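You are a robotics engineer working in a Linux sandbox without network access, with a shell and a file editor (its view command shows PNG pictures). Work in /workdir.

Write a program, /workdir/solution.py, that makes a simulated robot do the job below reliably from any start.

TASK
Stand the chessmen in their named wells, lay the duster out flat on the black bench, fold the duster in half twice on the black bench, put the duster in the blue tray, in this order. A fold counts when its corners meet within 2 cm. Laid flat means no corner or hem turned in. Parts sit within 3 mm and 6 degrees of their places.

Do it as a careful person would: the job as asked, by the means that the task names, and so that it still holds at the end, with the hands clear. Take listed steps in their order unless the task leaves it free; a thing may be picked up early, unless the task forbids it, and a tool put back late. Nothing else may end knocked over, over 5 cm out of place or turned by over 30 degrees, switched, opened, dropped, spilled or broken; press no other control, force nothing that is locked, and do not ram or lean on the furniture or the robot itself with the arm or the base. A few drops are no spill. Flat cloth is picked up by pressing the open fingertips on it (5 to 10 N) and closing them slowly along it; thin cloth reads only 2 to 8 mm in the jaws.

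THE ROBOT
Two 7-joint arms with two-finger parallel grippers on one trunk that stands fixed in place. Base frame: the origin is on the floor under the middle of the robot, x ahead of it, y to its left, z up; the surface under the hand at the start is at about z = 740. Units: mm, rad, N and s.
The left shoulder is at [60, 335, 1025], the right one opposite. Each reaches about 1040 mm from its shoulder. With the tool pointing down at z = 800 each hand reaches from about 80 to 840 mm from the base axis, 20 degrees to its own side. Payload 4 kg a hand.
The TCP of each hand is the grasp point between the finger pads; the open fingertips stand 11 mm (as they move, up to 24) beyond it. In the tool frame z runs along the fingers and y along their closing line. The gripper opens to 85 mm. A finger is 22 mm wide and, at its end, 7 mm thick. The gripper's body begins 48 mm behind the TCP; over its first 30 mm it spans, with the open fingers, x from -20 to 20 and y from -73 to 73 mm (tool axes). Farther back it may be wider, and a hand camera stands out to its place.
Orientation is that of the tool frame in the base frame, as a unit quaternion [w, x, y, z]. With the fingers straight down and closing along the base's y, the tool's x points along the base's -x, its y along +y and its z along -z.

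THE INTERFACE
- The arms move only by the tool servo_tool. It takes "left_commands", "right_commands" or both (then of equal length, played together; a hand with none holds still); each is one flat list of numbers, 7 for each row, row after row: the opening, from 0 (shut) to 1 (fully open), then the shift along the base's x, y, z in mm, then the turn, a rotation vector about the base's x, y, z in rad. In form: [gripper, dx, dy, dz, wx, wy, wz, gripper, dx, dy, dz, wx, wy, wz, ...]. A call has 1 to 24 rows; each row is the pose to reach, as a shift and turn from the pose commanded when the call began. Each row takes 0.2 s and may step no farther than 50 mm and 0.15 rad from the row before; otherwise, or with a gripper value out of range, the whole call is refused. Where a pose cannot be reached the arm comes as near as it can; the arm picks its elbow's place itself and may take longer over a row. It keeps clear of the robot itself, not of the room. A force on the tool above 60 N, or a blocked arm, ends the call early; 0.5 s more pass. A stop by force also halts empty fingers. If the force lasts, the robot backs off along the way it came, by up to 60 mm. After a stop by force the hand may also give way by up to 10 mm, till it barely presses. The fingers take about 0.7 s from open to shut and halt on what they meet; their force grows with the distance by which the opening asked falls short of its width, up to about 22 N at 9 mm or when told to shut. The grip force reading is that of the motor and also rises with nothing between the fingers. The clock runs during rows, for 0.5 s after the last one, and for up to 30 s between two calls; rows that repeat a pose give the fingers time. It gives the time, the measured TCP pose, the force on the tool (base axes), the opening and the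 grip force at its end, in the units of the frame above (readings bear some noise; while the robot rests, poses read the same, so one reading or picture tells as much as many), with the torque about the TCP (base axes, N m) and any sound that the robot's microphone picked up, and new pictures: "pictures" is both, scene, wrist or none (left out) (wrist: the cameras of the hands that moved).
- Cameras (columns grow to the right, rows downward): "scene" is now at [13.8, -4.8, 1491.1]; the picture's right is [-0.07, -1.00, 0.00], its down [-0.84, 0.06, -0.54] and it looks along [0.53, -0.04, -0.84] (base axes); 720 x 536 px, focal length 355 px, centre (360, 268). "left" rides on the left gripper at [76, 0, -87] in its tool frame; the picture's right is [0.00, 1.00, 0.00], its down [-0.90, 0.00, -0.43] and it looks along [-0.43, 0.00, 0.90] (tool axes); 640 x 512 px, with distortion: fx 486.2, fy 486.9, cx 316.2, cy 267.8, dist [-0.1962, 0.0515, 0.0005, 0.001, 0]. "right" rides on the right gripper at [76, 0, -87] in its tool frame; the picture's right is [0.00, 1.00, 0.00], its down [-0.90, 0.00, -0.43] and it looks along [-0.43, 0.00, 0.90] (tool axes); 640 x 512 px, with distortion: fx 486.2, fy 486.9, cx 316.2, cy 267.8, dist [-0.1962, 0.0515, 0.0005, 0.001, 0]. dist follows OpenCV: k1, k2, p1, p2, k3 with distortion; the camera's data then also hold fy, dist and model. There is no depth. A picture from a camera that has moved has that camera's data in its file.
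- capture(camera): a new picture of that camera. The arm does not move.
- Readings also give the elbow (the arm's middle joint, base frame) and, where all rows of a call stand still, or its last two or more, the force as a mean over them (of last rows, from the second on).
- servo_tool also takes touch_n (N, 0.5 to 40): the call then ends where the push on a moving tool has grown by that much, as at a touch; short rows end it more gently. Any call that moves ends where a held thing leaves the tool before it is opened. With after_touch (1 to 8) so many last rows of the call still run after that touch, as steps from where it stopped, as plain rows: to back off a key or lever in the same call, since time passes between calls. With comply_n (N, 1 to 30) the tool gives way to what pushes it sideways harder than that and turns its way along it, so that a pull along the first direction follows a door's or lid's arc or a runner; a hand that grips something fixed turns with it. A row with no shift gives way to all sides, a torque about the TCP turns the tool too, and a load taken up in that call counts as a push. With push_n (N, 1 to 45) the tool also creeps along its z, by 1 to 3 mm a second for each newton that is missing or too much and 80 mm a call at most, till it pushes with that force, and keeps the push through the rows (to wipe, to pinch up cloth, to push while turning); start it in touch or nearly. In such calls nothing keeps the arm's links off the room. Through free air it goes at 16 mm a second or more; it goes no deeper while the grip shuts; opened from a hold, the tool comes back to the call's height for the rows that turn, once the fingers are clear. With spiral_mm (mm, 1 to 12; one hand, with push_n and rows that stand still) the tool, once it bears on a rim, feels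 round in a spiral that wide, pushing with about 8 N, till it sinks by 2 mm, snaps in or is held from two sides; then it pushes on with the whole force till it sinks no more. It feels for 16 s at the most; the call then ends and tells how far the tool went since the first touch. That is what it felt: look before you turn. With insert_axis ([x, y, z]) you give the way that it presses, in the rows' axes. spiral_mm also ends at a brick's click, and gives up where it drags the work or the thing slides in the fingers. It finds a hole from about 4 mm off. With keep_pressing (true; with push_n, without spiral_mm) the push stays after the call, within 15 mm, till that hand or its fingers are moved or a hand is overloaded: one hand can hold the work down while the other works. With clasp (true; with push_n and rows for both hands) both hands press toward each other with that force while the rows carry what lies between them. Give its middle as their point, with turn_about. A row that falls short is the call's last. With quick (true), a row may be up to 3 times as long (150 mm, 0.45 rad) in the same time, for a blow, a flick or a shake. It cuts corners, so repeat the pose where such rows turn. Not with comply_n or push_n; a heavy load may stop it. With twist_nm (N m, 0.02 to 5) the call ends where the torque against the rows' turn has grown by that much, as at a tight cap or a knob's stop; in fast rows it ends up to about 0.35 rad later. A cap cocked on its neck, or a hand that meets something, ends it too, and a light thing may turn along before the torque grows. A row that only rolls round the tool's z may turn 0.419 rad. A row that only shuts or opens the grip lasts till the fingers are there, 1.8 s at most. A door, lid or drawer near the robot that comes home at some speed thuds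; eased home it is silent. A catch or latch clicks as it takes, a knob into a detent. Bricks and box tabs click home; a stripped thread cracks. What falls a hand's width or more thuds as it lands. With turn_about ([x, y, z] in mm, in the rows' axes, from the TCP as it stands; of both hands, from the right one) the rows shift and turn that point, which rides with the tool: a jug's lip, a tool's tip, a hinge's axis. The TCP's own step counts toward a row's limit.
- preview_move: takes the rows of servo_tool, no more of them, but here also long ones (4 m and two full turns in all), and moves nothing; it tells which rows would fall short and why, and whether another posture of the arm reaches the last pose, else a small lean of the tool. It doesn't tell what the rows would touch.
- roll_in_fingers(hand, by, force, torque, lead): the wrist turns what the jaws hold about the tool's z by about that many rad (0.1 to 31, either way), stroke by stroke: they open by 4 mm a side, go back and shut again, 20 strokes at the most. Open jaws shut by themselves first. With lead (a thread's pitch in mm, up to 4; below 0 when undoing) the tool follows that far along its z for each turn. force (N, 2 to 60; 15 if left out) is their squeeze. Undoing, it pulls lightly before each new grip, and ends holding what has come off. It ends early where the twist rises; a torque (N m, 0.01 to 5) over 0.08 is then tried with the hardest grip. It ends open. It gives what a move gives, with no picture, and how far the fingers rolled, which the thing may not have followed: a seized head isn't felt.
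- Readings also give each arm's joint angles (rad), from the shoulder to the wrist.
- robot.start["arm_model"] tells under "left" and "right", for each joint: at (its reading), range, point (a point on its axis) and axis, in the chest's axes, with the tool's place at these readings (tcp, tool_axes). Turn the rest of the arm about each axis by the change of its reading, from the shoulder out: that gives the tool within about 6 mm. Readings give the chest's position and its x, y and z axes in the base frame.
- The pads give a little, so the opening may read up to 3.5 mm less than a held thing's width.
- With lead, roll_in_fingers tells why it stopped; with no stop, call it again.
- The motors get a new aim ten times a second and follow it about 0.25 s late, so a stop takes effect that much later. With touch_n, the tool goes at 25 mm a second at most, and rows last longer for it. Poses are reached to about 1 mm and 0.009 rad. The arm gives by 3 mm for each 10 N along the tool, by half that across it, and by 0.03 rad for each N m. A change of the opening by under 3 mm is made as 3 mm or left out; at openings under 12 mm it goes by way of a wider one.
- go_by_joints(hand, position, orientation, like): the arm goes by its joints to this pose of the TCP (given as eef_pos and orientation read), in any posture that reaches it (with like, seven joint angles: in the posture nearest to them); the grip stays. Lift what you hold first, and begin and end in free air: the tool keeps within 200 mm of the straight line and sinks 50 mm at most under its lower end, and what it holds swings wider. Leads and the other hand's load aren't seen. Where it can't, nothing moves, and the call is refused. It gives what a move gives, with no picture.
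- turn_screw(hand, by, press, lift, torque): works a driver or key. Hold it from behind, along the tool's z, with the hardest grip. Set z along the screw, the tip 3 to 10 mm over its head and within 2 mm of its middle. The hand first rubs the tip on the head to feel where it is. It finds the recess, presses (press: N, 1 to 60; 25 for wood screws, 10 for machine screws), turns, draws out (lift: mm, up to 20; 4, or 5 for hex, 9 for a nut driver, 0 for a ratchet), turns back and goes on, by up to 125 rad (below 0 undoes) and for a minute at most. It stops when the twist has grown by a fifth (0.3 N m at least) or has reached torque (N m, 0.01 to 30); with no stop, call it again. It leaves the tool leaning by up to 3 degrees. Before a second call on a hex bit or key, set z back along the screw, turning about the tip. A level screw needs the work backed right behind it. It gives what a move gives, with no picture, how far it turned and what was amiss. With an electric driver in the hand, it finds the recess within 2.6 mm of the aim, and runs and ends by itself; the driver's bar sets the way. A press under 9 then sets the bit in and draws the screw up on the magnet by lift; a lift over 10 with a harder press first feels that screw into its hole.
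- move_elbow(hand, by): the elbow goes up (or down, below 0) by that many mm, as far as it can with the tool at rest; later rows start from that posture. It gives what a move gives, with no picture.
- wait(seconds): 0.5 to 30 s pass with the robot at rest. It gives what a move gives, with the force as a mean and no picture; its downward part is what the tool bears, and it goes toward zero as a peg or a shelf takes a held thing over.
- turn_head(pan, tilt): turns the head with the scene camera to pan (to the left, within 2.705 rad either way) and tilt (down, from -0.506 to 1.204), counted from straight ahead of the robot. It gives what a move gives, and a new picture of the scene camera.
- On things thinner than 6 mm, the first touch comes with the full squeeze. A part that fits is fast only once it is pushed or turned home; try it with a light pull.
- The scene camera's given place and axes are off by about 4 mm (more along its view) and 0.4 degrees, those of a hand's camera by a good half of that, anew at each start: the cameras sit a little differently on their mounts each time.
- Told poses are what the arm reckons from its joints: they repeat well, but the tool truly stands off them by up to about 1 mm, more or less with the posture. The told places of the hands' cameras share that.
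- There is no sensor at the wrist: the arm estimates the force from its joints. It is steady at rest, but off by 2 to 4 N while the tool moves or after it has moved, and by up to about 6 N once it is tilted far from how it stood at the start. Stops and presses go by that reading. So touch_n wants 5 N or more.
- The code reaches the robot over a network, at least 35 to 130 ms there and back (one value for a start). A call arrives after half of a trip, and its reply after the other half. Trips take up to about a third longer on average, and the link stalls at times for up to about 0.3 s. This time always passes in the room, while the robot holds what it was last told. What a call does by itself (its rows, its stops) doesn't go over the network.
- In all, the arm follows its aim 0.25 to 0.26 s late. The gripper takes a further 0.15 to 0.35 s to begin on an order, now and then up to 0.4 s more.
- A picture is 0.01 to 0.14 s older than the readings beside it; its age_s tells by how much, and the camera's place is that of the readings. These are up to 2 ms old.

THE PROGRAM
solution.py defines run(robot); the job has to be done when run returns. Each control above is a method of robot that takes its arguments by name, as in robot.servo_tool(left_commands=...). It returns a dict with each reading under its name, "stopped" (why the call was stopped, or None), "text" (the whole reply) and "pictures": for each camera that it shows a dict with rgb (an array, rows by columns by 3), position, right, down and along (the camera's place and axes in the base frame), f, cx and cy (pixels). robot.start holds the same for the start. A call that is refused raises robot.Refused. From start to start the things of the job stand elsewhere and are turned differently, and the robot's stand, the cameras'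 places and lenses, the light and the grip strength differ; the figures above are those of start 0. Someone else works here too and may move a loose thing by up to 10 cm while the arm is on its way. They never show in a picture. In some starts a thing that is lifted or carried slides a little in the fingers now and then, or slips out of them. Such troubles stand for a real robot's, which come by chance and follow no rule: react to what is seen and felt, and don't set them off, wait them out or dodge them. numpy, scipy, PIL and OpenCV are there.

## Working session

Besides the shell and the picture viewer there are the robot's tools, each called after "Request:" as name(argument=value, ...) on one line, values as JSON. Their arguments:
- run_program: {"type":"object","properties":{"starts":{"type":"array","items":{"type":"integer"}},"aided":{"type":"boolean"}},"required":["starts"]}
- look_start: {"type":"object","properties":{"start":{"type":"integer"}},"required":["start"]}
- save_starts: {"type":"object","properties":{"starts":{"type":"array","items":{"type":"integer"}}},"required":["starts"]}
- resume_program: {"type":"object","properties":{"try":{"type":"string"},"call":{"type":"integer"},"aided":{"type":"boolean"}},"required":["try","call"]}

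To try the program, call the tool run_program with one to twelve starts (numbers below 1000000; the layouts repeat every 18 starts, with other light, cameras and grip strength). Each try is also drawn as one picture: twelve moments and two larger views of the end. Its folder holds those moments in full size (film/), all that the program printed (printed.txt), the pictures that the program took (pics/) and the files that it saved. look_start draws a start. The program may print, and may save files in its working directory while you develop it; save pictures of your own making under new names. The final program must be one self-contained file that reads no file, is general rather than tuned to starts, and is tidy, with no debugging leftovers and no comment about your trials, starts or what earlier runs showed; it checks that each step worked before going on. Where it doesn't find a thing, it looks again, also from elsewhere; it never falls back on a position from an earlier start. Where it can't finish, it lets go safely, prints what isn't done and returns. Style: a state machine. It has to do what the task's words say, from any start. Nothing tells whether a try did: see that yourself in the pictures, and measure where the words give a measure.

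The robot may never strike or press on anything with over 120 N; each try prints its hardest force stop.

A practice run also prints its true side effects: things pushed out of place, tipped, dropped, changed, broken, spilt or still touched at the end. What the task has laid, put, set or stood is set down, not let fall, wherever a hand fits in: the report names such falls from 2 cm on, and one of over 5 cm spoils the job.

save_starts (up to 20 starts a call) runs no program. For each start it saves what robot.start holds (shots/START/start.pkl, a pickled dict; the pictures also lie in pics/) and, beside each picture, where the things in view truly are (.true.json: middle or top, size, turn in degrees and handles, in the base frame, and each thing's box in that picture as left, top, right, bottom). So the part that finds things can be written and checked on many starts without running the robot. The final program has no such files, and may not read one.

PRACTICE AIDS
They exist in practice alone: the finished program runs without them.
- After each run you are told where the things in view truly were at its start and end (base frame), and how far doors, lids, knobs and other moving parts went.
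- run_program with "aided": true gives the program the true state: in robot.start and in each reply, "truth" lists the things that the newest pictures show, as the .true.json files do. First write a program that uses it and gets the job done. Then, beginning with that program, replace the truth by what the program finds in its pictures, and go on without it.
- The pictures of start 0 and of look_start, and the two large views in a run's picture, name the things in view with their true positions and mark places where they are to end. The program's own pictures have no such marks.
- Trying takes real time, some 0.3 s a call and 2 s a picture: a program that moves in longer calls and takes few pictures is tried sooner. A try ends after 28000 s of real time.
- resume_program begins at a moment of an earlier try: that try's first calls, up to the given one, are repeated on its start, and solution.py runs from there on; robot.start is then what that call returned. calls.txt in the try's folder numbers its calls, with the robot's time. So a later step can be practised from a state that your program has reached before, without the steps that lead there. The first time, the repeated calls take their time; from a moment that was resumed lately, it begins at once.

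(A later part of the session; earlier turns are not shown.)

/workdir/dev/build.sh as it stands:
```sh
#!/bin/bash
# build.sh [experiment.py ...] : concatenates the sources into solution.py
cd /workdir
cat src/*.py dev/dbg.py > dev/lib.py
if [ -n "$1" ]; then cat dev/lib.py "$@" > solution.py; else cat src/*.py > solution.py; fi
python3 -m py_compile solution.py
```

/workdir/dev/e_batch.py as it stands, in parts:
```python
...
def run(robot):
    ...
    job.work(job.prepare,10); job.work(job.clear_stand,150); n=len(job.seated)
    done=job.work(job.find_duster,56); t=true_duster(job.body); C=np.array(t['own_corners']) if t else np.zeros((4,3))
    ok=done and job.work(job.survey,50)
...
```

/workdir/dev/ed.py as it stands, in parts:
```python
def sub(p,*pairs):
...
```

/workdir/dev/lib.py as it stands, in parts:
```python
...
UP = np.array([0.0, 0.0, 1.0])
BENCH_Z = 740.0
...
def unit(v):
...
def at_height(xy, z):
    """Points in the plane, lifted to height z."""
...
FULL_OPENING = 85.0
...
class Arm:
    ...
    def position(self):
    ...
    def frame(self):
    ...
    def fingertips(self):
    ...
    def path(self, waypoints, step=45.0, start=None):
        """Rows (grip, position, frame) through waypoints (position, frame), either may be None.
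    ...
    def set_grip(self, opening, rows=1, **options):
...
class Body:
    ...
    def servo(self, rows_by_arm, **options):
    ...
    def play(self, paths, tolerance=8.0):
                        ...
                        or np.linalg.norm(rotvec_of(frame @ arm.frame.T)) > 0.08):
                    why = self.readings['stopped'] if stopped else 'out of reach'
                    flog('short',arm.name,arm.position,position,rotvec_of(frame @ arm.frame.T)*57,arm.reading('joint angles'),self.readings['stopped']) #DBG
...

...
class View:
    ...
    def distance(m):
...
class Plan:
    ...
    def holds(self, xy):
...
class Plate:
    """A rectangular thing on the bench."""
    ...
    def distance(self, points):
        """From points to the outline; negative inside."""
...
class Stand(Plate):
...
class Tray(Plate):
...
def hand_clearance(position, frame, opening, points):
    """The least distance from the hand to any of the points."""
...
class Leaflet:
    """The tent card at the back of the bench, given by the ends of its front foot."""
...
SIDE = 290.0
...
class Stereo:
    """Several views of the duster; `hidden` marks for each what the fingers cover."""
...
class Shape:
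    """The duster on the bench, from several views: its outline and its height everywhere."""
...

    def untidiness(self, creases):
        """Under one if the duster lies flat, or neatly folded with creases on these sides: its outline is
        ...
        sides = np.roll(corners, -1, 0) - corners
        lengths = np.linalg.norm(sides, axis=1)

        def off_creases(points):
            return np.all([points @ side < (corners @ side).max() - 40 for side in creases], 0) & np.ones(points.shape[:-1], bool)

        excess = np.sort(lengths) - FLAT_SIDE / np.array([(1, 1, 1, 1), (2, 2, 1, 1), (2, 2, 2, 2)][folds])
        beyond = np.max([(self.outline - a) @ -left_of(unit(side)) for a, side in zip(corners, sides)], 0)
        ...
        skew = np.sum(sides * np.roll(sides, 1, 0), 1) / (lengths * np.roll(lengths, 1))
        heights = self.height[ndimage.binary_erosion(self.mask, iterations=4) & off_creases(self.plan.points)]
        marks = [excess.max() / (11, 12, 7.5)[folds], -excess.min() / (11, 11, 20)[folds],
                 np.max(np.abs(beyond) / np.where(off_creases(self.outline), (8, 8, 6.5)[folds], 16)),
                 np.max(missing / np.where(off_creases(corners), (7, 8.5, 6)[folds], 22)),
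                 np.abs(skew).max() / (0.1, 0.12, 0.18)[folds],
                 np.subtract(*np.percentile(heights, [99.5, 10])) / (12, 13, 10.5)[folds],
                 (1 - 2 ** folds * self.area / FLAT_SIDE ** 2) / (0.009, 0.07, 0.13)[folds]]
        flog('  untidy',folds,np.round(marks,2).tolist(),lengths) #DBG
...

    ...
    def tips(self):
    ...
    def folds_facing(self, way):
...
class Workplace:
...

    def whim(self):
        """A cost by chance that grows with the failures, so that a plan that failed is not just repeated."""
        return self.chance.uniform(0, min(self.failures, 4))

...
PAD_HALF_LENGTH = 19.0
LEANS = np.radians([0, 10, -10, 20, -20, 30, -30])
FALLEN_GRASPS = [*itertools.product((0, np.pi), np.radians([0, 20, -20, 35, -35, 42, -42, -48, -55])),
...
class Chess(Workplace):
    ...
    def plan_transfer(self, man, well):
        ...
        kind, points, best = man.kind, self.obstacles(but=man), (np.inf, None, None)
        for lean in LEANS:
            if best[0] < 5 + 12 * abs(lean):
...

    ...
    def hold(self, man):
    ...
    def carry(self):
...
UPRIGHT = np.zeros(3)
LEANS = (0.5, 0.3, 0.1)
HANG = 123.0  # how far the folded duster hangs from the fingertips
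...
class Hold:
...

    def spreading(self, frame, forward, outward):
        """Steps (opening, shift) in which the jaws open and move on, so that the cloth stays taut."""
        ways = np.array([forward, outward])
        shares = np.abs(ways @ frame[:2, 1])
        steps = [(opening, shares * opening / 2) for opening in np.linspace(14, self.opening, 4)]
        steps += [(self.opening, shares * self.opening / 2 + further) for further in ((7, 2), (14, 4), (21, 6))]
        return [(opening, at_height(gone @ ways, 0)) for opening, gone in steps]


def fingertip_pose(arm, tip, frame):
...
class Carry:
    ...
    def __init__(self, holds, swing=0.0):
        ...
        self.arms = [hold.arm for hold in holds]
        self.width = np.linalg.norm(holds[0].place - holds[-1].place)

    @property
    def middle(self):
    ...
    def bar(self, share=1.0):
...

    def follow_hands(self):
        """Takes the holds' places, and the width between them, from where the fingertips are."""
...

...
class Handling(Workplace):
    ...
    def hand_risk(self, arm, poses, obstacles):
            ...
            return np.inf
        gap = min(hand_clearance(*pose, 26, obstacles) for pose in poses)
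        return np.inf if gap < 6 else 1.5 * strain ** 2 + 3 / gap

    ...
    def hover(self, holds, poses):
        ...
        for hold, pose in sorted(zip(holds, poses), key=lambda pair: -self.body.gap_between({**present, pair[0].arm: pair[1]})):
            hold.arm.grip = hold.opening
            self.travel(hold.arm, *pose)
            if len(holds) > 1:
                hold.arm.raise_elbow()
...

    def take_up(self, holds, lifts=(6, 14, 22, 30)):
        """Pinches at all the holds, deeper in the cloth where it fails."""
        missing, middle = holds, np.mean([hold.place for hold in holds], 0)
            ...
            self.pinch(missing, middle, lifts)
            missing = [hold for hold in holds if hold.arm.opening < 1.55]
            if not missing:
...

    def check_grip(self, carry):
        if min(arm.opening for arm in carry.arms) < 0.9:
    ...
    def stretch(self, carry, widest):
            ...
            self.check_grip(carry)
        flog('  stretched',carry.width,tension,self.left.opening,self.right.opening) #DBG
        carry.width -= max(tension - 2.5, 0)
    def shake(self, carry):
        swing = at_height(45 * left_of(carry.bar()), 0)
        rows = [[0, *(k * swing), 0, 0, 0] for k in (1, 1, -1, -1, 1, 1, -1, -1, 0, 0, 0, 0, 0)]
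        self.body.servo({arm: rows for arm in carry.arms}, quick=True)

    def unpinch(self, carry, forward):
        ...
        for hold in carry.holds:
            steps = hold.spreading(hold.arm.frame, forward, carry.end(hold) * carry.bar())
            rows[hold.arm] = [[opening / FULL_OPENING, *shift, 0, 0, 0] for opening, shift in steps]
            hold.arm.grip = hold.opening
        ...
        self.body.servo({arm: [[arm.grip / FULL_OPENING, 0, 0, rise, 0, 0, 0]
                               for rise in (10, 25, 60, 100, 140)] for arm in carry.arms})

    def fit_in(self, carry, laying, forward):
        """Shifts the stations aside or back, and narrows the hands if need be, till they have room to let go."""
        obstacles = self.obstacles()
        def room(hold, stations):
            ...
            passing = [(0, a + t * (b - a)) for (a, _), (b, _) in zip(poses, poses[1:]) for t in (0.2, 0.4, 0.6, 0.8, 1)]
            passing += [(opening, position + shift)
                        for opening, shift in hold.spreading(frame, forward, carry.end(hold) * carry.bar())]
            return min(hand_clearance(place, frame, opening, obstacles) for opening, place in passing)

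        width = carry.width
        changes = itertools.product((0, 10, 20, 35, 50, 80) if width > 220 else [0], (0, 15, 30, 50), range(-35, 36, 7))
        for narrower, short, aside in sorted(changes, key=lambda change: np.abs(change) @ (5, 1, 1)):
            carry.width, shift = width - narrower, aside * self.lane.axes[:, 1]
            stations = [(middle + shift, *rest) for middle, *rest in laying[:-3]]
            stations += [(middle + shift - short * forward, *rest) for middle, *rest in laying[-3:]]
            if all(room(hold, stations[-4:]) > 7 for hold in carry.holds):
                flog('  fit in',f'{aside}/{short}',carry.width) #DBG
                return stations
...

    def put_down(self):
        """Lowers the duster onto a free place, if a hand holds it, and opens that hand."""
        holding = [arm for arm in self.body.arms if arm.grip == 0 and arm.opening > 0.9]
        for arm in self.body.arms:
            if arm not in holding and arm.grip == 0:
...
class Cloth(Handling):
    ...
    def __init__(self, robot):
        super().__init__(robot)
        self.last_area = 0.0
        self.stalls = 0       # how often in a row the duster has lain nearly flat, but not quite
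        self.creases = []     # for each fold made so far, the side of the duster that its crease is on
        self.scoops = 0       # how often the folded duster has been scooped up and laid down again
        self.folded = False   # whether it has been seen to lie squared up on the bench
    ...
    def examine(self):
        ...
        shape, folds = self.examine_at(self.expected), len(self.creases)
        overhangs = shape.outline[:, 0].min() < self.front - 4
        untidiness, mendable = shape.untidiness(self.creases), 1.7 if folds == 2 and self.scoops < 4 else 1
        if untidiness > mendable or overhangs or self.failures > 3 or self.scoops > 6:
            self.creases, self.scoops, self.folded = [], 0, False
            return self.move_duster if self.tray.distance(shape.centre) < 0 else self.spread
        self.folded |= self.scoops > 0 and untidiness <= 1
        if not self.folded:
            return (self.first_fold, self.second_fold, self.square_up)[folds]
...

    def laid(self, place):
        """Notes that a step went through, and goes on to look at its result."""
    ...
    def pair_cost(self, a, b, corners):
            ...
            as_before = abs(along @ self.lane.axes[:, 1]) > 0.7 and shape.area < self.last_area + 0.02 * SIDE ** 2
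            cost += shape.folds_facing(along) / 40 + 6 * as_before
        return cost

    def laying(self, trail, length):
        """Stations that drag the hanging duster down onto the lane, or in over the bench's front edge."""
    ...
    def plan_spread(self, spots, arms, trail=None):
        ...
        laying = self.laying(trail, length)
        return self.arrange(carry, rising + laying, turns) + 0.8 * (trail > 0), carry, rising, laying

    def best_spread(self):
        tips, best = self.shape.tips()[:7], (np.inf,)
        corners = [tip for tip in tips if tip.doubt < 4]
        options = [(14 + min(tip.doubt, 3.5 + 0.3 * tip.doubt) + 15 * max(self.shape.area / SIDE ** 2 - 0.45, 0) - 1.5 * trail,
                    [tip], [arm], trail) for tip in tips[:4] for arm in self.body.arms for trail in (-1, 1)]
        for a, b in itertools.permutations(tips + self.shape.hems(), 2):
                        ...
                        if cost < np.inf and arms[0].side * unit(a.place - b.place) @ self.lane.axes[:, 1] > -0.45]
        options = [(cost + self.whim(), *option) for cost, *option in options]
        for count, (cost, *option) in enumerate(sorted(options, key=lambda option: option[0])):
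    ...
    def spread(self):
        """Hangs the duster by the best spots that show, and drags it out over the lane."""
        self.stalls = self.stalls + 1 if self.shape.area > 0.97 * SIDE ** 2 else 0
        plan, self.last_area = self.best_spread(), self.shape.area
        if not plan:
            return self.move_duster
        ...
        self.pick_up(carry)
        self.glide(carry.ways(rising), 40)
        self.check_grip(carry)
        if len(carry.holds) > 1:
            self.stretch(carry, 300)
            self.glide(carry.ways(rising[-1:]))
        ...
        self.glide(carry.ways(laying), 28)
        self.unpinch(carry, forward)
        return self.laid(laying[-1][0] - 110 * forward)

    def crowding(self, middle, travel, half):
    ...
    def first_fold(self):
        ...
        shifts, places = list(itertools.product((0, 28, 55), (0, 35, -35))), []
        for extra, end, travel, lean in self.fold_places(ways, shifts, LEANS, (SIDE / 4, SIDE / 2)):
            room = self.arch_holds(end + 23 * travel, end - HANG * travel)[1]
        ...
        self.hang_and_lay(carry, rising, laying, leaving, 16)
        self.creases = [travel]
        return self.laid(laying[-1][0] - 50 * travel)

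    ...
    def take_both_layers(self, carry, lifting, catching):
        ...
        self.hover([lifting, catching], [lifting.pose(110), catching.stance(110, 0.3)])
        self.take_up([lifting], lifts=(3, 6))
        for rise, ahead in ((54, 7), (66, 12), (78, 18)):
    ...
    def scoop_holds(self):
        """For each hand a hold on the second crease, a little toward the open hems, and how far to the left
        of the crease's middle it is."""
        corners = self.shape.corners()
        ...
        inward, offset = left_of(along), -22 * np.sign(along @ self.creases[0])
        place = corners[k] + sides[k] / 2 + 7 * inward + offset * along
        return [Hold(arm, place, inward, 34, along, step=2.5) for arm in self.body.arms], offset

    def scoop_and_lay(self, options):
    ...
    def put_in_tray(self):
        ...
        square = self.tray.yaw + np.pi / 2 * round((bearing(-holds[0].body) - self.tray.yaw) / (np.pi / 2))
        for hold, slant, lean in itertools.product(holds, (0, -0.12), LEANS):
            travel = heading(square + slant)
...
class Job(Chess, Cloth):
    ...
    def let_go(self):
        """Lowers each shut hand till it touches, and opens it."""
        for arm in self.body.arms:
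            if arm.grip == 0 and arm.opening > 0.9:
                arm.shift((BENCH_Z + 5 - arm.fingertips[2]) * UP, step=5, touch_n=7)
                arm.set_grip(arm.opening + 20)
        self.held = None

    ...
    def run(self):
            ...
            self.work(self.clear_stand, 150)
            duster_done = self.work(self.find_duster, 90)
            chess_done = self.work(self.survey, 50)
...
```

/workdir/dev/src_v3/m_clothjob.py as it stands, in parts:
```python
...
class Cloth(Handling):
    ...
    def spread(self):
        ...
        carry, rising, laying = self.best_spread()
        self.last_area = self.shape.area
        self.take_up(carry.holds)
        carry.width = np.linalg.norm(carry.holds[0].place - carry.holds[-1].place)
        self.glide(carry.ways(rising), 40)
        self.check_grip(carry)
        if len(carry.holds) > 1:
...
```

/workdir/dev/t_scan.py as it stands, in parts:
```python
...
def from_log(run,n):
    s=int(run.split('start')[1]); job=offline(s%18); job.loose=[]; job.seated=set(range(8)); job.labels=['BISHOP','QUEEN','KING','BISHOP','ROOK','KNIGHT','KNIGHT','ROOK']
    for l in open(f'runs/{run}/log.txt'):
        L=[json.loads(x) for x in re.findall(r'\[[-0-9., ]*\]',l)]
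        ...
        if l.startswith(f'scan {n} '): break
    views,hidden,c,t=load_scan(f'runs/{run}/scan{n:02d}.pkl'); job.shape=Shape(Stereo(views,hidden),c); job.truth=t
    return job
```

```bash
cd /workdir; cat > dev/p1.py <<'E'
import sys; sys.path.insert(0,'dev')
from ed import sub
sub('src/k_chessjob.py',("LEANS = np.radians","GRASP_LEANS = np.radians"),("for lean in LEANS:","for lean in GRASP_LEANS:"))
sub('src/j_workplace.py',('''    def whim(self):''','''    def whim(self, more=0):'''),("min(self.failures, 4))","min(self.failures + more, 4))"))
sub('src/h_duster.py',
('''    def untidiness(self, creases):''','''    def clear_of(self, creases, points, margins=(40, 40)):
        """Which of the points are farther than the margins from the creases on these sides."""
        clear, corners = np.ones(points.shape[:-1], bool), self.corners()
        for side, margin in zip(creases, margins):
            clear &= points @ side < (corners @ side).max() - margin
        return clear

    def relief(self, creases, margins=(40, 40)):
        """How far the cloth stands above its low parts away from the creases: at the most, and on average."""
        cells = ndimage.binary_erosion(self.mask, iterations=4) & self.clear_of(creases, self.plan.points, margins)
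        heights = np.append(self.height[cells], 0)
        top, low = np.percentile(heights, [99.5, 10])
        return top - low, heights.mean() - low

    def untidiness(self, creases):'''),
('''        lengths = np.linalg.norm(sides, axis=1)

        def off_creases(points):
            return np.all([points @ side < (corners @ side).max() - 40 for side in creases], 0) & np.ones(points.shape[:-1], bool)

''','''        lengths = np.linalg.norm(sides, axis=1)
'''),
('''        heights = self.height[ndimage.binary_erosion(self.mask, iterations=4) & off_creases(self.plan.points)]
''','''        top, bulge = self.relief(creases)
'''),
("(11, 12, 7.5)[folds]","(11, 13, 8.5)[folds]"),
("off_creases(self.outline)","self.clear_of(creases, self.outline)"),("off_creases(corners)","self.clear_of(creases, corners)"),
('''                 np.abs(skew).max() / (0.1, 0.12, 0.18)[folds],
                 np.subtract(*np.percentile(heights, [99.5, 10])) / (12, 13, 10.5)[folds],
''','''                 np.abs(skew).max() / (0.1, 0.12, 0.18)[folds], top / (12, 11.5, 24)[folds],
'''),
('''        flog('  untidy\'''','''        if folds == 2:  # the end of the first crease may stand up; a curled corner or a tuck underneath may not
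            marks += [self.relief(creases, (85, 40))[0] / 10.5, bulge / 4.6]
        flog('  untidy\''''))
sub('src/z_job.py',
('''        """Lowers each shut hand till it touches, and opens it."""
        for arm in self.body.arms:
            if arm.grip == 0 and arm.opening > 0.9:
                arm.shift((BENCH_Z + 5 - arm.fingertips[2]) * UP, step=5, touch_n=7)
                arm.set_grip(arm.opening + 20)
''','''        """Lowers the hands that hold something till they touch, and opens them."""
        holding = self.holding()
        if holding:
            drop = min(arm.fingertips[2] for arm in holding) - BENCH_Z - 5
            rows = [[0, 0, 0, -depth, 0, 0, 0] for depth in np.linspace(0, drop, 24)]
            self.body.servo({arm: rows for arm in holding}, touch_n=7)
        for arm in holding:
            arm.set_grip(arm.opening + 20)
'''),("self.find_duster, 90","self.find_duster, 160"))
sub('src/m_clothjob.py',
("LEANS = (0.5, 0.3, 0.1)","LAYING_LEANS = (0.5, 0.3, 0.1)\nNARROW = 26.0  # the least opening that lets the cloth go"),
("shifts, LEANS, (","shifts, LAYING_LEANS, ("),("(0, -0.12), LEANS)","(0, -0.12), LAYING_LEANS)"),
("hand_clearance(*pose, 26, obstacles)","hand_clearance(*pose, NARROW, obstacles)"),
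('''
    def spreading(self, frame, forward, outward):
        """Steps (opening, shift) in which the jaws open and move on, so that the cloth stays taut."""
        ways = np.array([forward, outward])
        shares = np.abs(ways @ frame[:2, 1])
        steps = [(opening, shares * opening / 2) for opening in np.linspace(14, self.opening, 4)]
        steps += [(self.opening, shares * self.opening / 2 + further) for further in ((7, 2), (14, 4), (21, 6))]
        return [(opening, at_height(gone @ ways, 0)) for opening, gone in steps]
''',''),
('''        self.width = np.linalg.norm(holds[0].place - holds[-1].place)

    @property''','''        self.width = self.planned_width = np.linalg.norm(holds[0].place - holds[-1].place)
        self.cramped = False  # whether the hands have no room to move on as they let go

    @property'''),
('''    def follow_hands(self):''','''    def spreading(self, hold, frame, forward):
        """Steps (opening, shift) in which a hand's jaws open and move on, so that the cloth stays taut."""
        if self.cramped:
            return [(opening, np.zeros(3)) for opening in (14, NARROW, NARROW)]
        ways = np.array([forward, self.end(hold) * self.bar()])
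        shares = np.abs(ways @ frame[:2, 1])
        steps = [(opening, shares * opening / 2) for opening in np.linspace(14, hold.opening, 4)]
        steps += [(hold.opening, shares * hold.opening / 2 + further) for further in ((7, 2), (14, 4), (21, 6))]
        return [(opening, at_height(gone @ ways, 0)) for opening, gone in steps]

    def follow_hands(self):'''),
('''    def take_up(self, holds, lifts=(6, 14, 22, 30)):
        """Pinches at all the holds, deeper in the cloth where it fails."""''','''    def take_up(self, holds, lifts=(6, 14, 22, 30), least=1.55):
        """Pinches at all the holds, deeper in the cloth where the jaws read less than `least`."""'''),
("hold.arm.opening < 1.55]","hold.arm.opening < least]"),
("self.take_up([lifting], lifts=(3, 6))","self.take_up([lifting], lifts=(3, 6), least=2.05)"),
('''    def check_grip(self, carry):''','''    def lift(self, carry, rising):
        """Goes through the rising stations. Hands that are in each other's way swing side by side lower down."""
        try:
            self.glide(carry.ways(rising), 40)
        except Setback:
            if self.body.readings['stopped']:
                raise
            flog('  SWING FIRST') #DBG
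            swinging = [(carry.middle, 180, share, UPRIGHT) for share in (0, 0.25, 0.5, 0.7)]
            self.glide(carry.ways(swinging + rising[-2:]), 40)
        self.check_grip(carry)

    def check_grip(self, carry):'''),
('''        self.glide(carry.ways(rising), 40)
        self.check_grip(carry)
        if len(carry.holds) > 1:
            self.stretch''','''        self.lift(carry, rising)
        if len(carry.holds) > 1:
            self.stretch'''),
('''        rows = [[0, *(k * swing), 0, 0, 0] for k in (1, 1, -1, -1, 1, 1, -1, -1, 0, 0, 0, 0, 0)]
        self.body.servo({arm: rows for arm in carry.arms}, quick=True)
''','''        self.body.servo({arm: [[arm.grip / FULL_OPENING, *(k * swing), 0, 0, 0]
                               for k in (1, 1, -1, -1, 1, 1, -1, -1, 0, 0, 0, 0, 0)] for arm in carry.arms}, quick=True)

    def shake_off(self, carry):
        """Frees the duster from open fingers that it has caught on: by shaking it, else by parting the hands."""
        flog('  SHAKE OFF',self.tension()) #DBG
        outward = {arm: at_height(arm.side * carry.bar(), 0) for arm in carry.arms}
        for arm in carry.arms:
            arm.grip = FULL_OPENING
        self.body.servo({arm: [[1, *(-15 * way), 0, 0, 0]] * 4 for arm, way in outward.items()})
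        self.shake(carry)
        self.body.servo({arm: [[1, *(gone * way), 0, 0, 0] for gone in range(4, 61, 4)] for arm, way in outward.items()})
'''),
('''            steps = hold.spreading(hold.arm.frame, forward, carry.end(hold) * carry.bar())
''','''            steps = carry.spreading(hold, hold.arm.frame, forward)
'''),
('''            hold.arm.grip = hold.opening
        self.body.servo(rows, push_n=5.0)
''','''            hold.arm.grip = steps[-1][0]
        self.body.servo(rows, push_n=5.0)
'''),
('''for rise in (10, 25, 60, 100, 140)] for arm in carry.arms})
''','''for rise in (10, 25, 60, 100, 140)] for arm in carry.arms})
        if len(carry.holds) > 1 and self.tension() > 2.5:
            self.shake_off(carry)
'''),
('''            passing += [(opening, position + shift)
                        for opening, shift in hold.spreading(frame, forward, carry.end(hold) * carry.bar())]
''','''            passing += [(opening, position + shift) for opening, shift in carry.spreading(hold, frame, forward)]
'''),
('''        width = carry.width
        changes = itertools.product((0, 10, 20, 35, 50, 80) if width > 220 else [0], (0, 15, 30, 50), range(-35, 36, 7))
        for narrower, short, aside in sorted(changes, key=lambda change: np.abs(change) @ (5, 1, 1)):
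''','''        width = carry.width
        most = max(width - carry.planned_width, 80 * (width > 220))
        changes = itertools.product(np.unique(np.minimum((0, 10, 20, 35, 50, 80, 200), most)), (0, 15, 30, 50, 80),
                                    range(-35, 36, 7), (False, True))
        for narrower, short, aside, carry.cramped in sorted(changes, key=lambda change: np.abs(change) @ (5, 1, 1, 160)):
'''),
("stations[-4:]) > 7 for hold","stations[-4:]) > 7 - 3 * carry.cramped for hold"),
("flog('  fit in',f'{aside}/{short}',carry.width)","flog('  fit in',f'{aside}/{short}',carry.width,width,carry.cramped)"),
('''    def put_down(self):
        """Lowers the duster onto a free place, if a hand holds it, and opens that hand."""
        holding = [arm for arm in self.body.arms if arm.grip == 0 and arm.opening > 0.9]
''','''    def holding(self):
        return [arm for arm in self.body.arms if arm.grip == 0 and arm.opening > 0.9]

    def put_down(self):
        """Lowers the duster onto a free place, if a hand holds it, and opens that hand."""
        holding = self.holding()
'''),
('''        self.last_area = 0.0
        self.stalls = 0       # how often in a row the duster has lain nearly flat, but not quite
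        self.creases = []     # for each fold made so far, the side of the duster that its crease is on
''','''        self.last_area = 0.0  # how much of the bench the duster covered before it was last spread
        self.released = []    # where the hands let go of it then
        self.idle = 0         # how often in a row it has stayed crumpled, and hardly wider than before
        self.stalls = 0       # how often in a row it has lain nearly flat, but not quite
        self.near_misses = 0  # how often in all no more than a trifle was amiss with it then
        self.creases = []     # for each fold made so far, the side of the duster that its crease is on
        self.undone = []      # the same for folds that were just given up
'''),
('''        overhangs = shape.outline[:, 0].min() < self.front - 4
        untidiness, mendable = shape.untidiness(self.creases), 1.7 if folds == 2 and self.scoops < 4 else 1
        if untidiness > mendable or overhangs or self.failures > 3 or self.scoops > 6:
            self.creases, self.scoops, self.folded = [], 0, False
            return self.move_duster if self.tray.distance(shape.centre) < 0 else self.spread
        self.folded |= self.scoops > 0 and untidiness <= 1
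''','''        overhangs, untidiness = shape.outline[:, 0].min() < self.front - 4, shape.untidiness(self.creases)
        if untidiness > self.bearable() or overhangs or self.failures > 3 or self.scoops > 6:
            self.near_misses += folds == 0 and untidiness < 1.5
            self.undone, self.creases, self.scoops, self.folded = self.creases, [], 0, False
            return self.move_duster if self.tray.distance(shape.centre) < 0 else self.spread
        if folds == 2 and untidiness <= 1 and (self.scoops or shape.relief(self.creases)[0] < 7.4):
            self.folded = True
'''),
('''    def laid(self, place):''','''    def bearable(self):
        """The most untidiness with which the work goes on. Hanging does not mend a flat duster's corner that
        curls up a little; laying it once more may mend a twice folded one."""
        flat, twice_folded = 1 + 0.05 * min(self.near_misses, 5), 1.7 if self.scoops < 2 + 3 * self.folded else 1
        return (flat, 1, twice_folded)[len(self.creases)]

    def laid(self, place):'''),
('''            cost += shape.folds_facing(along) / 40 + 6 * as_before
''','''            cost += shape.folds_facing(along) / 40 + 6 * as_before
        elif all(any(np.linalg.norm(spot.place - place) < 75 for place in self.released) for spot in (a, b)):
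            cost += 5
'''),
('''        return self.arrange(carry, rising + laying, turns) + 0.8 * (trail > 0), carry, rising, laying
''','''        run_up = np.linalg.norm(laying[0][0] - laying[-1][0])
        cost = self.arrange(carry, rising + laying, turns) + (trail > 0) * (0.8 + max(length + 85 - run_up, 0) / 25)
        return cost, carry, rising, laying
'''),
('''        tips, best = self.shape.tips()[:7], (np.inf,)
''','''        tips, best = self.shape.tips()[:7], (np.inf,)
        for tip in tips:
            tip.doubt += 20 * any((tip.place - self.shape.centre) @ side > 0 for side in self.undone)
'''),
("options = [(cost + self.whim(), *option)","options = [(cost + self.whim(max(self.idle - 2, 0)), *option)"),
('''        self.stalls = self.stalls + 1 if self.shape.area > 0.97 * SIDE ** 2 else 0
        plan, self.last_area = self.best_spread(), self.shape.area
''','''        area = self.shape.area
        self.stalls = self.stalls + 1 if area > 0.97 * SIDE ** 2 else 0
        self.idle = self.idle + 1 if area < min(self.last_area + 0.1 * SIDE ** 2, 0.7 * SIDE ** 2) else 0
        plan, self.last_area = self.best_spread(), area
'''),
('''        self.unpinch(carry, forward)
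        return self.laid(laying''','''        self.unpinch(carry, forward)
        self.released = [arm.position[:2] for arm in carry.arms]
        return self.laid(laying'''),
('''        self.creases = [travel]
''','''        self.creases, self.released = [travel], []
'''),
('''        place = corners[k] + sides[k] / 2 + 7 * inward + offset * along
        return [Hold(arm, place, inward, 34, along, step=2.5) for arm in self.body.arms], offset
''','''        opening = 34 + 10 * min(self.failures, 2)
        place = corners[k] + sides[k] / 2 + (opening / 2 - 10) * inward + offset * along
        return [Hold(arm, place, inward, opening, along, step=2.5) for arm in self.body.arms], offset
'''),
('''        of the crease's middle it is."""''','''        of the crease's middle it is. After a failure the fingers take a deeper bite."""'''),
)
E
python3 dev/p1.py && dev/build.sh dev/e_batch.py && python3 dev/lint.py dev/lib.py && python3 dev/dups.py; sed -i 's/ H40 {H.*$/ top,bulge {np.round(s.relief(list(creases)),1)} H85 {s.relief(list(creases),(85,40))[0]:.1f}'"'"')/' dev/t_u2.py; python3 dev/t_u2.py
```

```text
undefined []
attrs ['Refused', 'SimpleNamespace', 'discard', 'format_exc', 'fun', 'time', 'write']
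unused ['brief', 'truth', 'crop', 'load_scan', 'dump_views', 'run_view', 'overlay', 'restore', 'sees']
[] {}
unused []
060_start2:24     put_in_tray  gap   4 u 0.46 top,bulge [5.3 1.7] H85 4.8
061_start33:13    put_in_tray  gap   5 u 0.42 top,bulge [5.3 1.6] H85 4.4
061_start34:12    put_in_tray  gap   7 u 0.62 top,bulge [8.6 1.5] H85 4.4
060_start12:10    put_in_tray  gap   8 u 0.56 top,bulge [6.3 1.7] H85 5.9
060_start17:10    put_in_tray  gap   8 u 0.76 top,bulge [4.  1.1] H85 3.1
061_start45:12    put_in_tray  gap   8 u 0.56 top,bulge [6.  1.5] H85 4.6
060_start16:17    put_in_tray  gap   8 u 0.67 top,bulge [8.7 2.2] H85 7.0
061_start43:28    put_in_tray  gap   8 u 0.74 top,bulge [8.9 2. ] H85 5.7
060_start6:12     put_in_tray  gap   9 u 0.36 top,bulge [4.7 1.4] H85 3.8
060_start14:13    put_in_tray  gap   9 u 0.47 top,bulge [6.5 1.9] H85 4.9
060_start13:11    put_in_tray  gap  10 u 0.34 top,bulge [4.  1.1] H85 3.6
060_start3:17     put_in_tray  gap  10 u 0.58 top,bulge [6.1 1.5] H85 4.2
060_start11:8     put_in_tray  gap  11 u 0.60 top,bulge [5.5 1.6] H85 3.9
061_start23:13    put_in_tray  gap  12 u 0.95 top,bulge [10.2  2.8] H85 6.4
060_start1:17     put_in_tray  gap  14 u 0.62 top,bulge [12.1  2.9] H85 4.5
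061_start23:12    put_in_tray  gap  14 u 1.06 top,bulge [10.5  2.6] H85 6.9
061_start34:9     second_fold  gap   8 u 0.74 top,bulge [5.7 1.3] H85 3.2
060_start2:23     second_fold  gap   9 u 0.72 top,bulge [8.  2.2] H85 7.5
060_start14:12    second_fold  gap  10 u 0.49 top,bulge [6.6 1.7] H85 5.1
060_start1:16     second_fold  gap  11 u 0.50 top,bulge [6.3 2.3] H85 5.3
061_start8:11     second_fold  gap  12 u 0.51 top,bulge [8.3 2.3] H85 3.7
060_start13:10    second_fold  gap  13 u 0.41 top,bulge [5.7 1.3] H85 4.0
061_start19:13    second_fold  gap  13 u 0.79 top,bulge [8.2 1.9] H85 8.2
060_start12:9     second_fold  gap  14 u 0.60 top,bulge [6.4 1.9] H85 6.2
060_start6:11     second_fold  gap  15 u 0.62 top,bulge [6.  1.8] H85 6.2
061_start46:12    second_fold  gap  15 u 0.54 top,bulge [4.1 1.3] H85 4.3
061_start33:11    second_fold  gap  15 u 0.47 top,bulge [9.6 1.7] H85 4.9
061_start42:9     second_fold  gap  15 u 1.12 top,bulge [12.  2.] H85 11.8
060_start3:16     second_fold  gap  16 u 0.67 top,bulge [6.2 1.6] H85 4.6
060_start17:9     second_fold  gap  17 u 0.39 top,bulge [6.7 1.6] H85 4.1
061_start45:10    second_fold  gap  17 u 0.86 top,bulge [13.5  2.2] H85 3.2
061_start23:10    second_fold  gap  18 u 1.42 top,bulge [12.  2.] H85 7.3
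061_start43:26    second_fold  gap  19 u 0.83 top,bulge [9.1 2.5] H85 8.7
060_start11:7     second_fold  gap  19 u 0.47 top,bulge [8. 2.] H85 4.7
061_start19:28    second_fold  gap  20 u 0.69 top,bulge [15.8  3.2] H85 6.2
061_start40:33    second_fold  gap  20 u 0.74 top,bulge [16.5  3.4] H85 5.3
060_start0:10     second_fold  gap  21 u 0.61 top,bulge [10.6  2.1] H85 6.4
060_start16:16    second_fold  gap  21 u 0.72 top,bulge [10.6  2.6] H85 7.5
061_start46:25    second_fold  gap  24 u 0.56 top,bulge [13.5  2.4] H85 5.6
060_start8:27     second_fold  gap  26 u 1.38 top,bulge [20.3  6.3] H85 12.2
061_start8:37     second_fold  gap  30 u 1.52 top,bulge [14.3  7. ] H85 13.9
061_start8:23     second_fold  gap  35 u 3.73 top,bulge [24.   4.1] H85 15.2
061_start42:30    second_fold  gap  46 u 2.41 top,bulge [24.6  7.1] H85 25.3
061_start40:13    second_fold  gap  57 u 5.89 top,bulge [16.1  2.3] H85 10.6
060_start8:16     second_fold  gap 122 u 5.17 top,bulge [19.9  7.2] H85 18.3
061_start34:11    square_up    gap   5 u 0.57 top,bulge [7.5 1.6] H85 3.9
061_start33:12    square_up    gap   7 u 0.50 top,bulge [5.8 1.5] H85 5.3
061_start23:11    square_up    gap   8 u 0.61 top,bulge [9.  1.9] H85 5.6
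061_start45:11    square_up    gap   8 u 0.54 top,bulge [5.8 1.5] H85 3.4
061_start43:27    square_up    gap   8 u 0.77 top,bulge [6.6 2.1] H85 6.0
061_start40:35    square_up    gap   9 u 1.02 top,bulge [20.9  3.4] H85 10.7
061_start34:10    square_up    gap   9 u 0.98 top,bulge [6.2 1.3] H85 3.2
061_start19:29    square_up    gap  10 u 0.90 top,bulge [21.7  3.1] H85 6.2
061_start8:12     square_up    gap  12 u 0.85 top,bulge [13.8  2.5] H85 4.9
061_start19:17    square_up    gap  19 u 1.17 top,bulge [11.9  2. ] H85 12.2
061_start19:14    square_up    gap  20 u 1.09 top,bulge [11.3  2. ] H85 11.4
061_start19:15    square_up    gap  21 u 1.12 top,bulge [11.7  2.1] H85 11.8
061_start19:16    square_up    gap  21 u 1.12 top,bulge [11.6  2.1] H85 11.8
061_start8:13     square_up    gap  33 u 2.32 top,bulge [27.6  8.9] H85 24.4
061_start40:34    square_up    gap  35 u 1.35 top,bulge [13.2  6.2] H85 13.9
061_start46:13    square_up    gap  46 u 2.18 top,bulge [33.9 10. ] H85 5.5
```

```bash
cd /workdir; cat dev/t_off.py | head -40; cat > dev/t_fit.py <<'E'
import sys,json,time,io,re; sys.path.insert(0,'dev')
from t_off import *
import lib
for run in sys.argv[1:]:
    L=open(f'runs/{run}/log.txt').read().splitlines(); S=[json.loads(l) for l in open(f'runs/{run}/states.txt')]; k=-1
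    for i,l in enumerate(L):
        w=l.split()
        if not w: continue
        if w[0]=='STATE': k+=1
        if w[0]=='scan' and w[1]!='by': n=int(w[1])
        if w[0]=='stretched': width=float(w[1])
        if w[0]=='spread': said=l
        if w[0]=='SETBACK' and ('no room' in l or 'out of reach' in l):
            d=S[k]; job=offline(int(run.split('start')[1])%18); job.loose=[]; job.front=d['front']; job.stand=Stand(*d['stand']); job.tray=Tray(*d['tray']); job.labels=d['labels']; job.seated=set(d['seated'])
            job.lane=Plate(*d['lane'][:3]); job.lane.front,job.lane.back=d['lane'][3:]; job.leaflet=Leaflet(*np.array(d['leaflet']))
            v,h,c,t=load_scan(f'runs/{run}/scan{n:02d}.pkl'); job.shape=Shape(Stereo(v,h),c); buf=io.StringIO(); lib._LOG[:]=[buf]
            t0=time.time(); carry,rising,laying=job.best_spread(); t1=time.time()
            if len(carry.holds)>1: carry.width=width
            try: job.fit_in(carry,laying,unit(laying[-1][0]-laying[0][0]))
            except Setback as e: print('STILL',e)
            print(run,n,l[17:40],said[:60],'| planned',round(carry.planned_width),buf.getvalue().replace('\n',' '),round(t1-t0),round(time.time()-t1),flush=True)
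E
python3 dev/t_fit.py 061_start30 061_start0 061_start40 & python3 dev/t_fold.py 0 12 3 13 0 6 8 1; wait
```

```text
import sys,time,pickle,glob,json; sys.path.insert(0,'dev')
import lib
from lib import *
lib._LOG.append(sys.stdout)
class Fake:
    class Refused(Exception): pass
    def __init__(s,n): s.start=pickle.load(open(f'shots/{n}/start.pkl','rb'))
def offline(n):
    job=Job(Fake(n)); g={}; men={}
    for f in glob.glob(f'shots/{n}/pics/*.true.json'):
        for t in json.load(open(f))['things']:
            g[t['name']]=t
            if t['name'].startswith('red'): men[tuple(np.round(t['centre'][:2]))]=t
    st=g['cream show stand']; job.stand=Stand(*st['centre'][:2],np.radians(st['yaw']))
    be=g['black bench']['top'] if 'black bench' in g else [610,80]
    job.tray=Tray(be[0]-170,be[1]-360,0); job.front=be[0]-390
    job.labels=['BISHOP','QUEEN','KING','BISHOP','ROOK','KNIGHT','KNIGHT','ROOK']
    job.loose=[Man(KINDS[t['name'].split()[1].upper()],at_height(t['centre'],740),turn_z(np.radians(t['yaw']))) for t in men.values()]
    return job
if __name__=='__main__':
    lib._LOG[0]=open('/dev/null','w')
    for n in range(18):
        job=offline(n); t0=time.time(); out=[]
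        while job.loose:
            job.choose(); c=job.plan_transfer(job.man,job.well)[0]; job.loose.remove(job.man); job.seated.add(job.well)
            out.append(f'{job.man.kind.name[:2]}{job.well}:{c:.0f}/{np.degrees(job.grasp[1]):.0f}')
        print(n,*out,round(time.time()-t0,1))
061_start30 1 there is no room to lay  spread 13.75 1.74 cc- ([457.0, 80.0], 9.8) ([493.0, -168.0] | planned 178  spread 13.91 1.8 cc- ([457.0, 79.0], 9.5) ([493.0, -167.0], 11.3)   fit in 21/80 200.9 200.9 False  0 2
061_start30 2 there is no room to lay  spread 13.47 2.08 cc- ([351.0, 17.0], 9.8) ([343.0, -241.0] | planned 0  spread 21.93 0.87 c- ([342.0, -241.0], 9.8)   fit in 0/0 0.0 0.0 False  1 0
061_start30 4 the left hand did not a  spread 12.27 3.96 cc+ ([262.0, -180.0], 5.4) ([488.0, -236. | planned 246  spread 11.33 6.47 cc- ([261.0, -178.0], 5.9) ([537.0, -121.0], 8.7)   fit in -21/0 197.6 197.6 False  1 0
12 228 [ 502. -159.] -8  5.74 3.0 2 [467.0, -237.5] -90 0.1 11| 6.71 2.47 2 [512.9, -110.2] -12 0.2 -12| 2.51 1.0 1 [552.5, -137.0] 0 0.2 12| 1.87 0 1 [495.0, -408.0] 0 0.1 0 10
061_start30 10 the left hand did not a  spread 9.79 3.95 cc+ ([253.0, -164.0], 3.0) ([491.0, -252.0 | planned 189  spread 9.61 6.42 cc+ ([253.0, -164.0], 2.9) ([492.0, -252.0], 9.5)   fit in 0/0 197.6 197.6 False  1 0
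3 228 [ 474. -103.] 0  3.43 1.09 2 [439.0, -24.5] 90 0.3 -3| 4.28 0.68 2 [524.5, -53.0] 0 0.2 0| 1.67 0.68 1 [524.5, -75.0] 0 0.2 0| 1.87 0 1 [495.0, -402.0] 0 0.1 0 7
13 278 [496. -54.] 0  2.86 0.65 2 [496.0, 24.5] 90 0.5 0| 3.37 0.34 2 [546.5, -54.0] 0 0.2 0| 1.13 0.34 1 [546.5, -76.0] 0 0.2 0| 1.87 0 1 [545.0, -352.0] 0 0.1 0 8
061_start30 23 there is no room to lay  spread 8.2 1.94 hh- ([430.0, -275.0], 0.2) ([631.0, -138.0] | planned 203  spread 7.37 2.33 CH- ([619.0, -295.0], 2.1) ([637.0, -80.0], 2.4)   fit in 0/0 213.36 213.36 False  10 0
061_start30 24 there is no room to lay  spread 13.1 1.89 cc- ([374.0, 27.0], 6.2) ([379.0, -212.0], | planned 209  spread 12.99 1.88 cc- ([374.0, 27.0], 6.2) ([379.0, -212.0], 11.8)   fit in 14/80 274.5 274.5 True  0 7
0 228 [ 502. -145.] -8  3.07 1.36 2 [495.5, -34.0] 75 0.5 -4| 5.45 1.38 2 [512.9, -96.2] -12 0.2 3| 2.2 0.74 1 [502.5, -117.0] 0 0.2 12| 1.87 0 1 [495.0, -452.0] 0 0.1 0 12
061_start30 25 there is no room to lay  spread 14.58 1.85 cc- ([360.0, 78.0], 10.7) ([384.0, -151.0 | planned 186  spread 14.53 1.83 cc- ([361.0, 78.0], 10.8) ([384.0, -151.0], 11.9)   fit in 21/80 208.7 208.7 False  0 2
061_start30 26 there is no room to lay  spread 14.35 1.77 cc- ([353.0, 49.0], 9.3) ([378.0, -199.0] | planned 202  spread 13.95 1.83 cc- ([353.0, 48.0], 9.2) ([377.0, -201.0], 12.6)   fit in 28/80 210.7 210.7 False  0 2
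061_start0 4 there is no room to lay  spread 7.99 2.11 cc- ([580.0, -179.0], 0.5) ([334.0, -93.0] | planned 208  spread 8.53 2.16 cc- ([580.0, -179.0], 0.7) ([336.0, -93.0], 13.5)   fit in 0/0 210.41 220.41 False  0 1
061_start40 4 there is no room to lay  spread 10.47 1.86 cc- ([554.0, 44.0], 4.7) ([353.0, -86.0], | planned 183  spread 10.21 1.81 cc- ([555.0, 43.0], 4.5) ([352.0, -86.0], 5.4)   fit in 7/15 300.1 300.1 True  0 6
6 228 [ 474. -138.] 0  3.23 1.33 2 [467.5, -27.0] 75 0.5 73| 4.53 0.54 2 [524.5, -88.0] 0 0.2 15| 1.83 0.54 1 [524.5, -110.0] 0 0.2 0| 1.87 0 1 [495.0, -452.0] 0 0.1 0 19
8 328 [546. -96.] 0  4.64 1.83 2 [573.3, 5.9] 75 0.3 75| 3.89 0.72 2 [596.5, -96.0] 0 0.2 15| 1.8 0.65 1 [596.5, -68.0] 0 0 0| 1.34 0 1 [595.0, -402.0] 0 0.1 0 17
1 228 [474.  44.] 0  1.57 0.27 2 [474.0, -34.5] -90 0.5 3| 4.03 0.45 2 [524.5, 44.0] 0 0.2 0| 1.68 0.45 1 [524.5, 66.0] 0 0 0| 1.87 0 1 [495.0, -258.0] 0 0.1 0 15
```

```bash
cd /workdir; cp -r src dev/src_v11; sed -i 's/find_duster,56/find_duster,72/' dev/e_batch.py; dev/build.sh dev/e_batch.py; python3 dev/lint.py
```

```text
undefined []
attrs ['Refused', 'SimpleNamespace', 'discard', 'format_exc', 'fun', 'time', 'write']
unused ['brief', 'truth', 'crop', 'load_scan', 'dump_views', 'run_view', 'overlay', 'restore', 'sees']
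```

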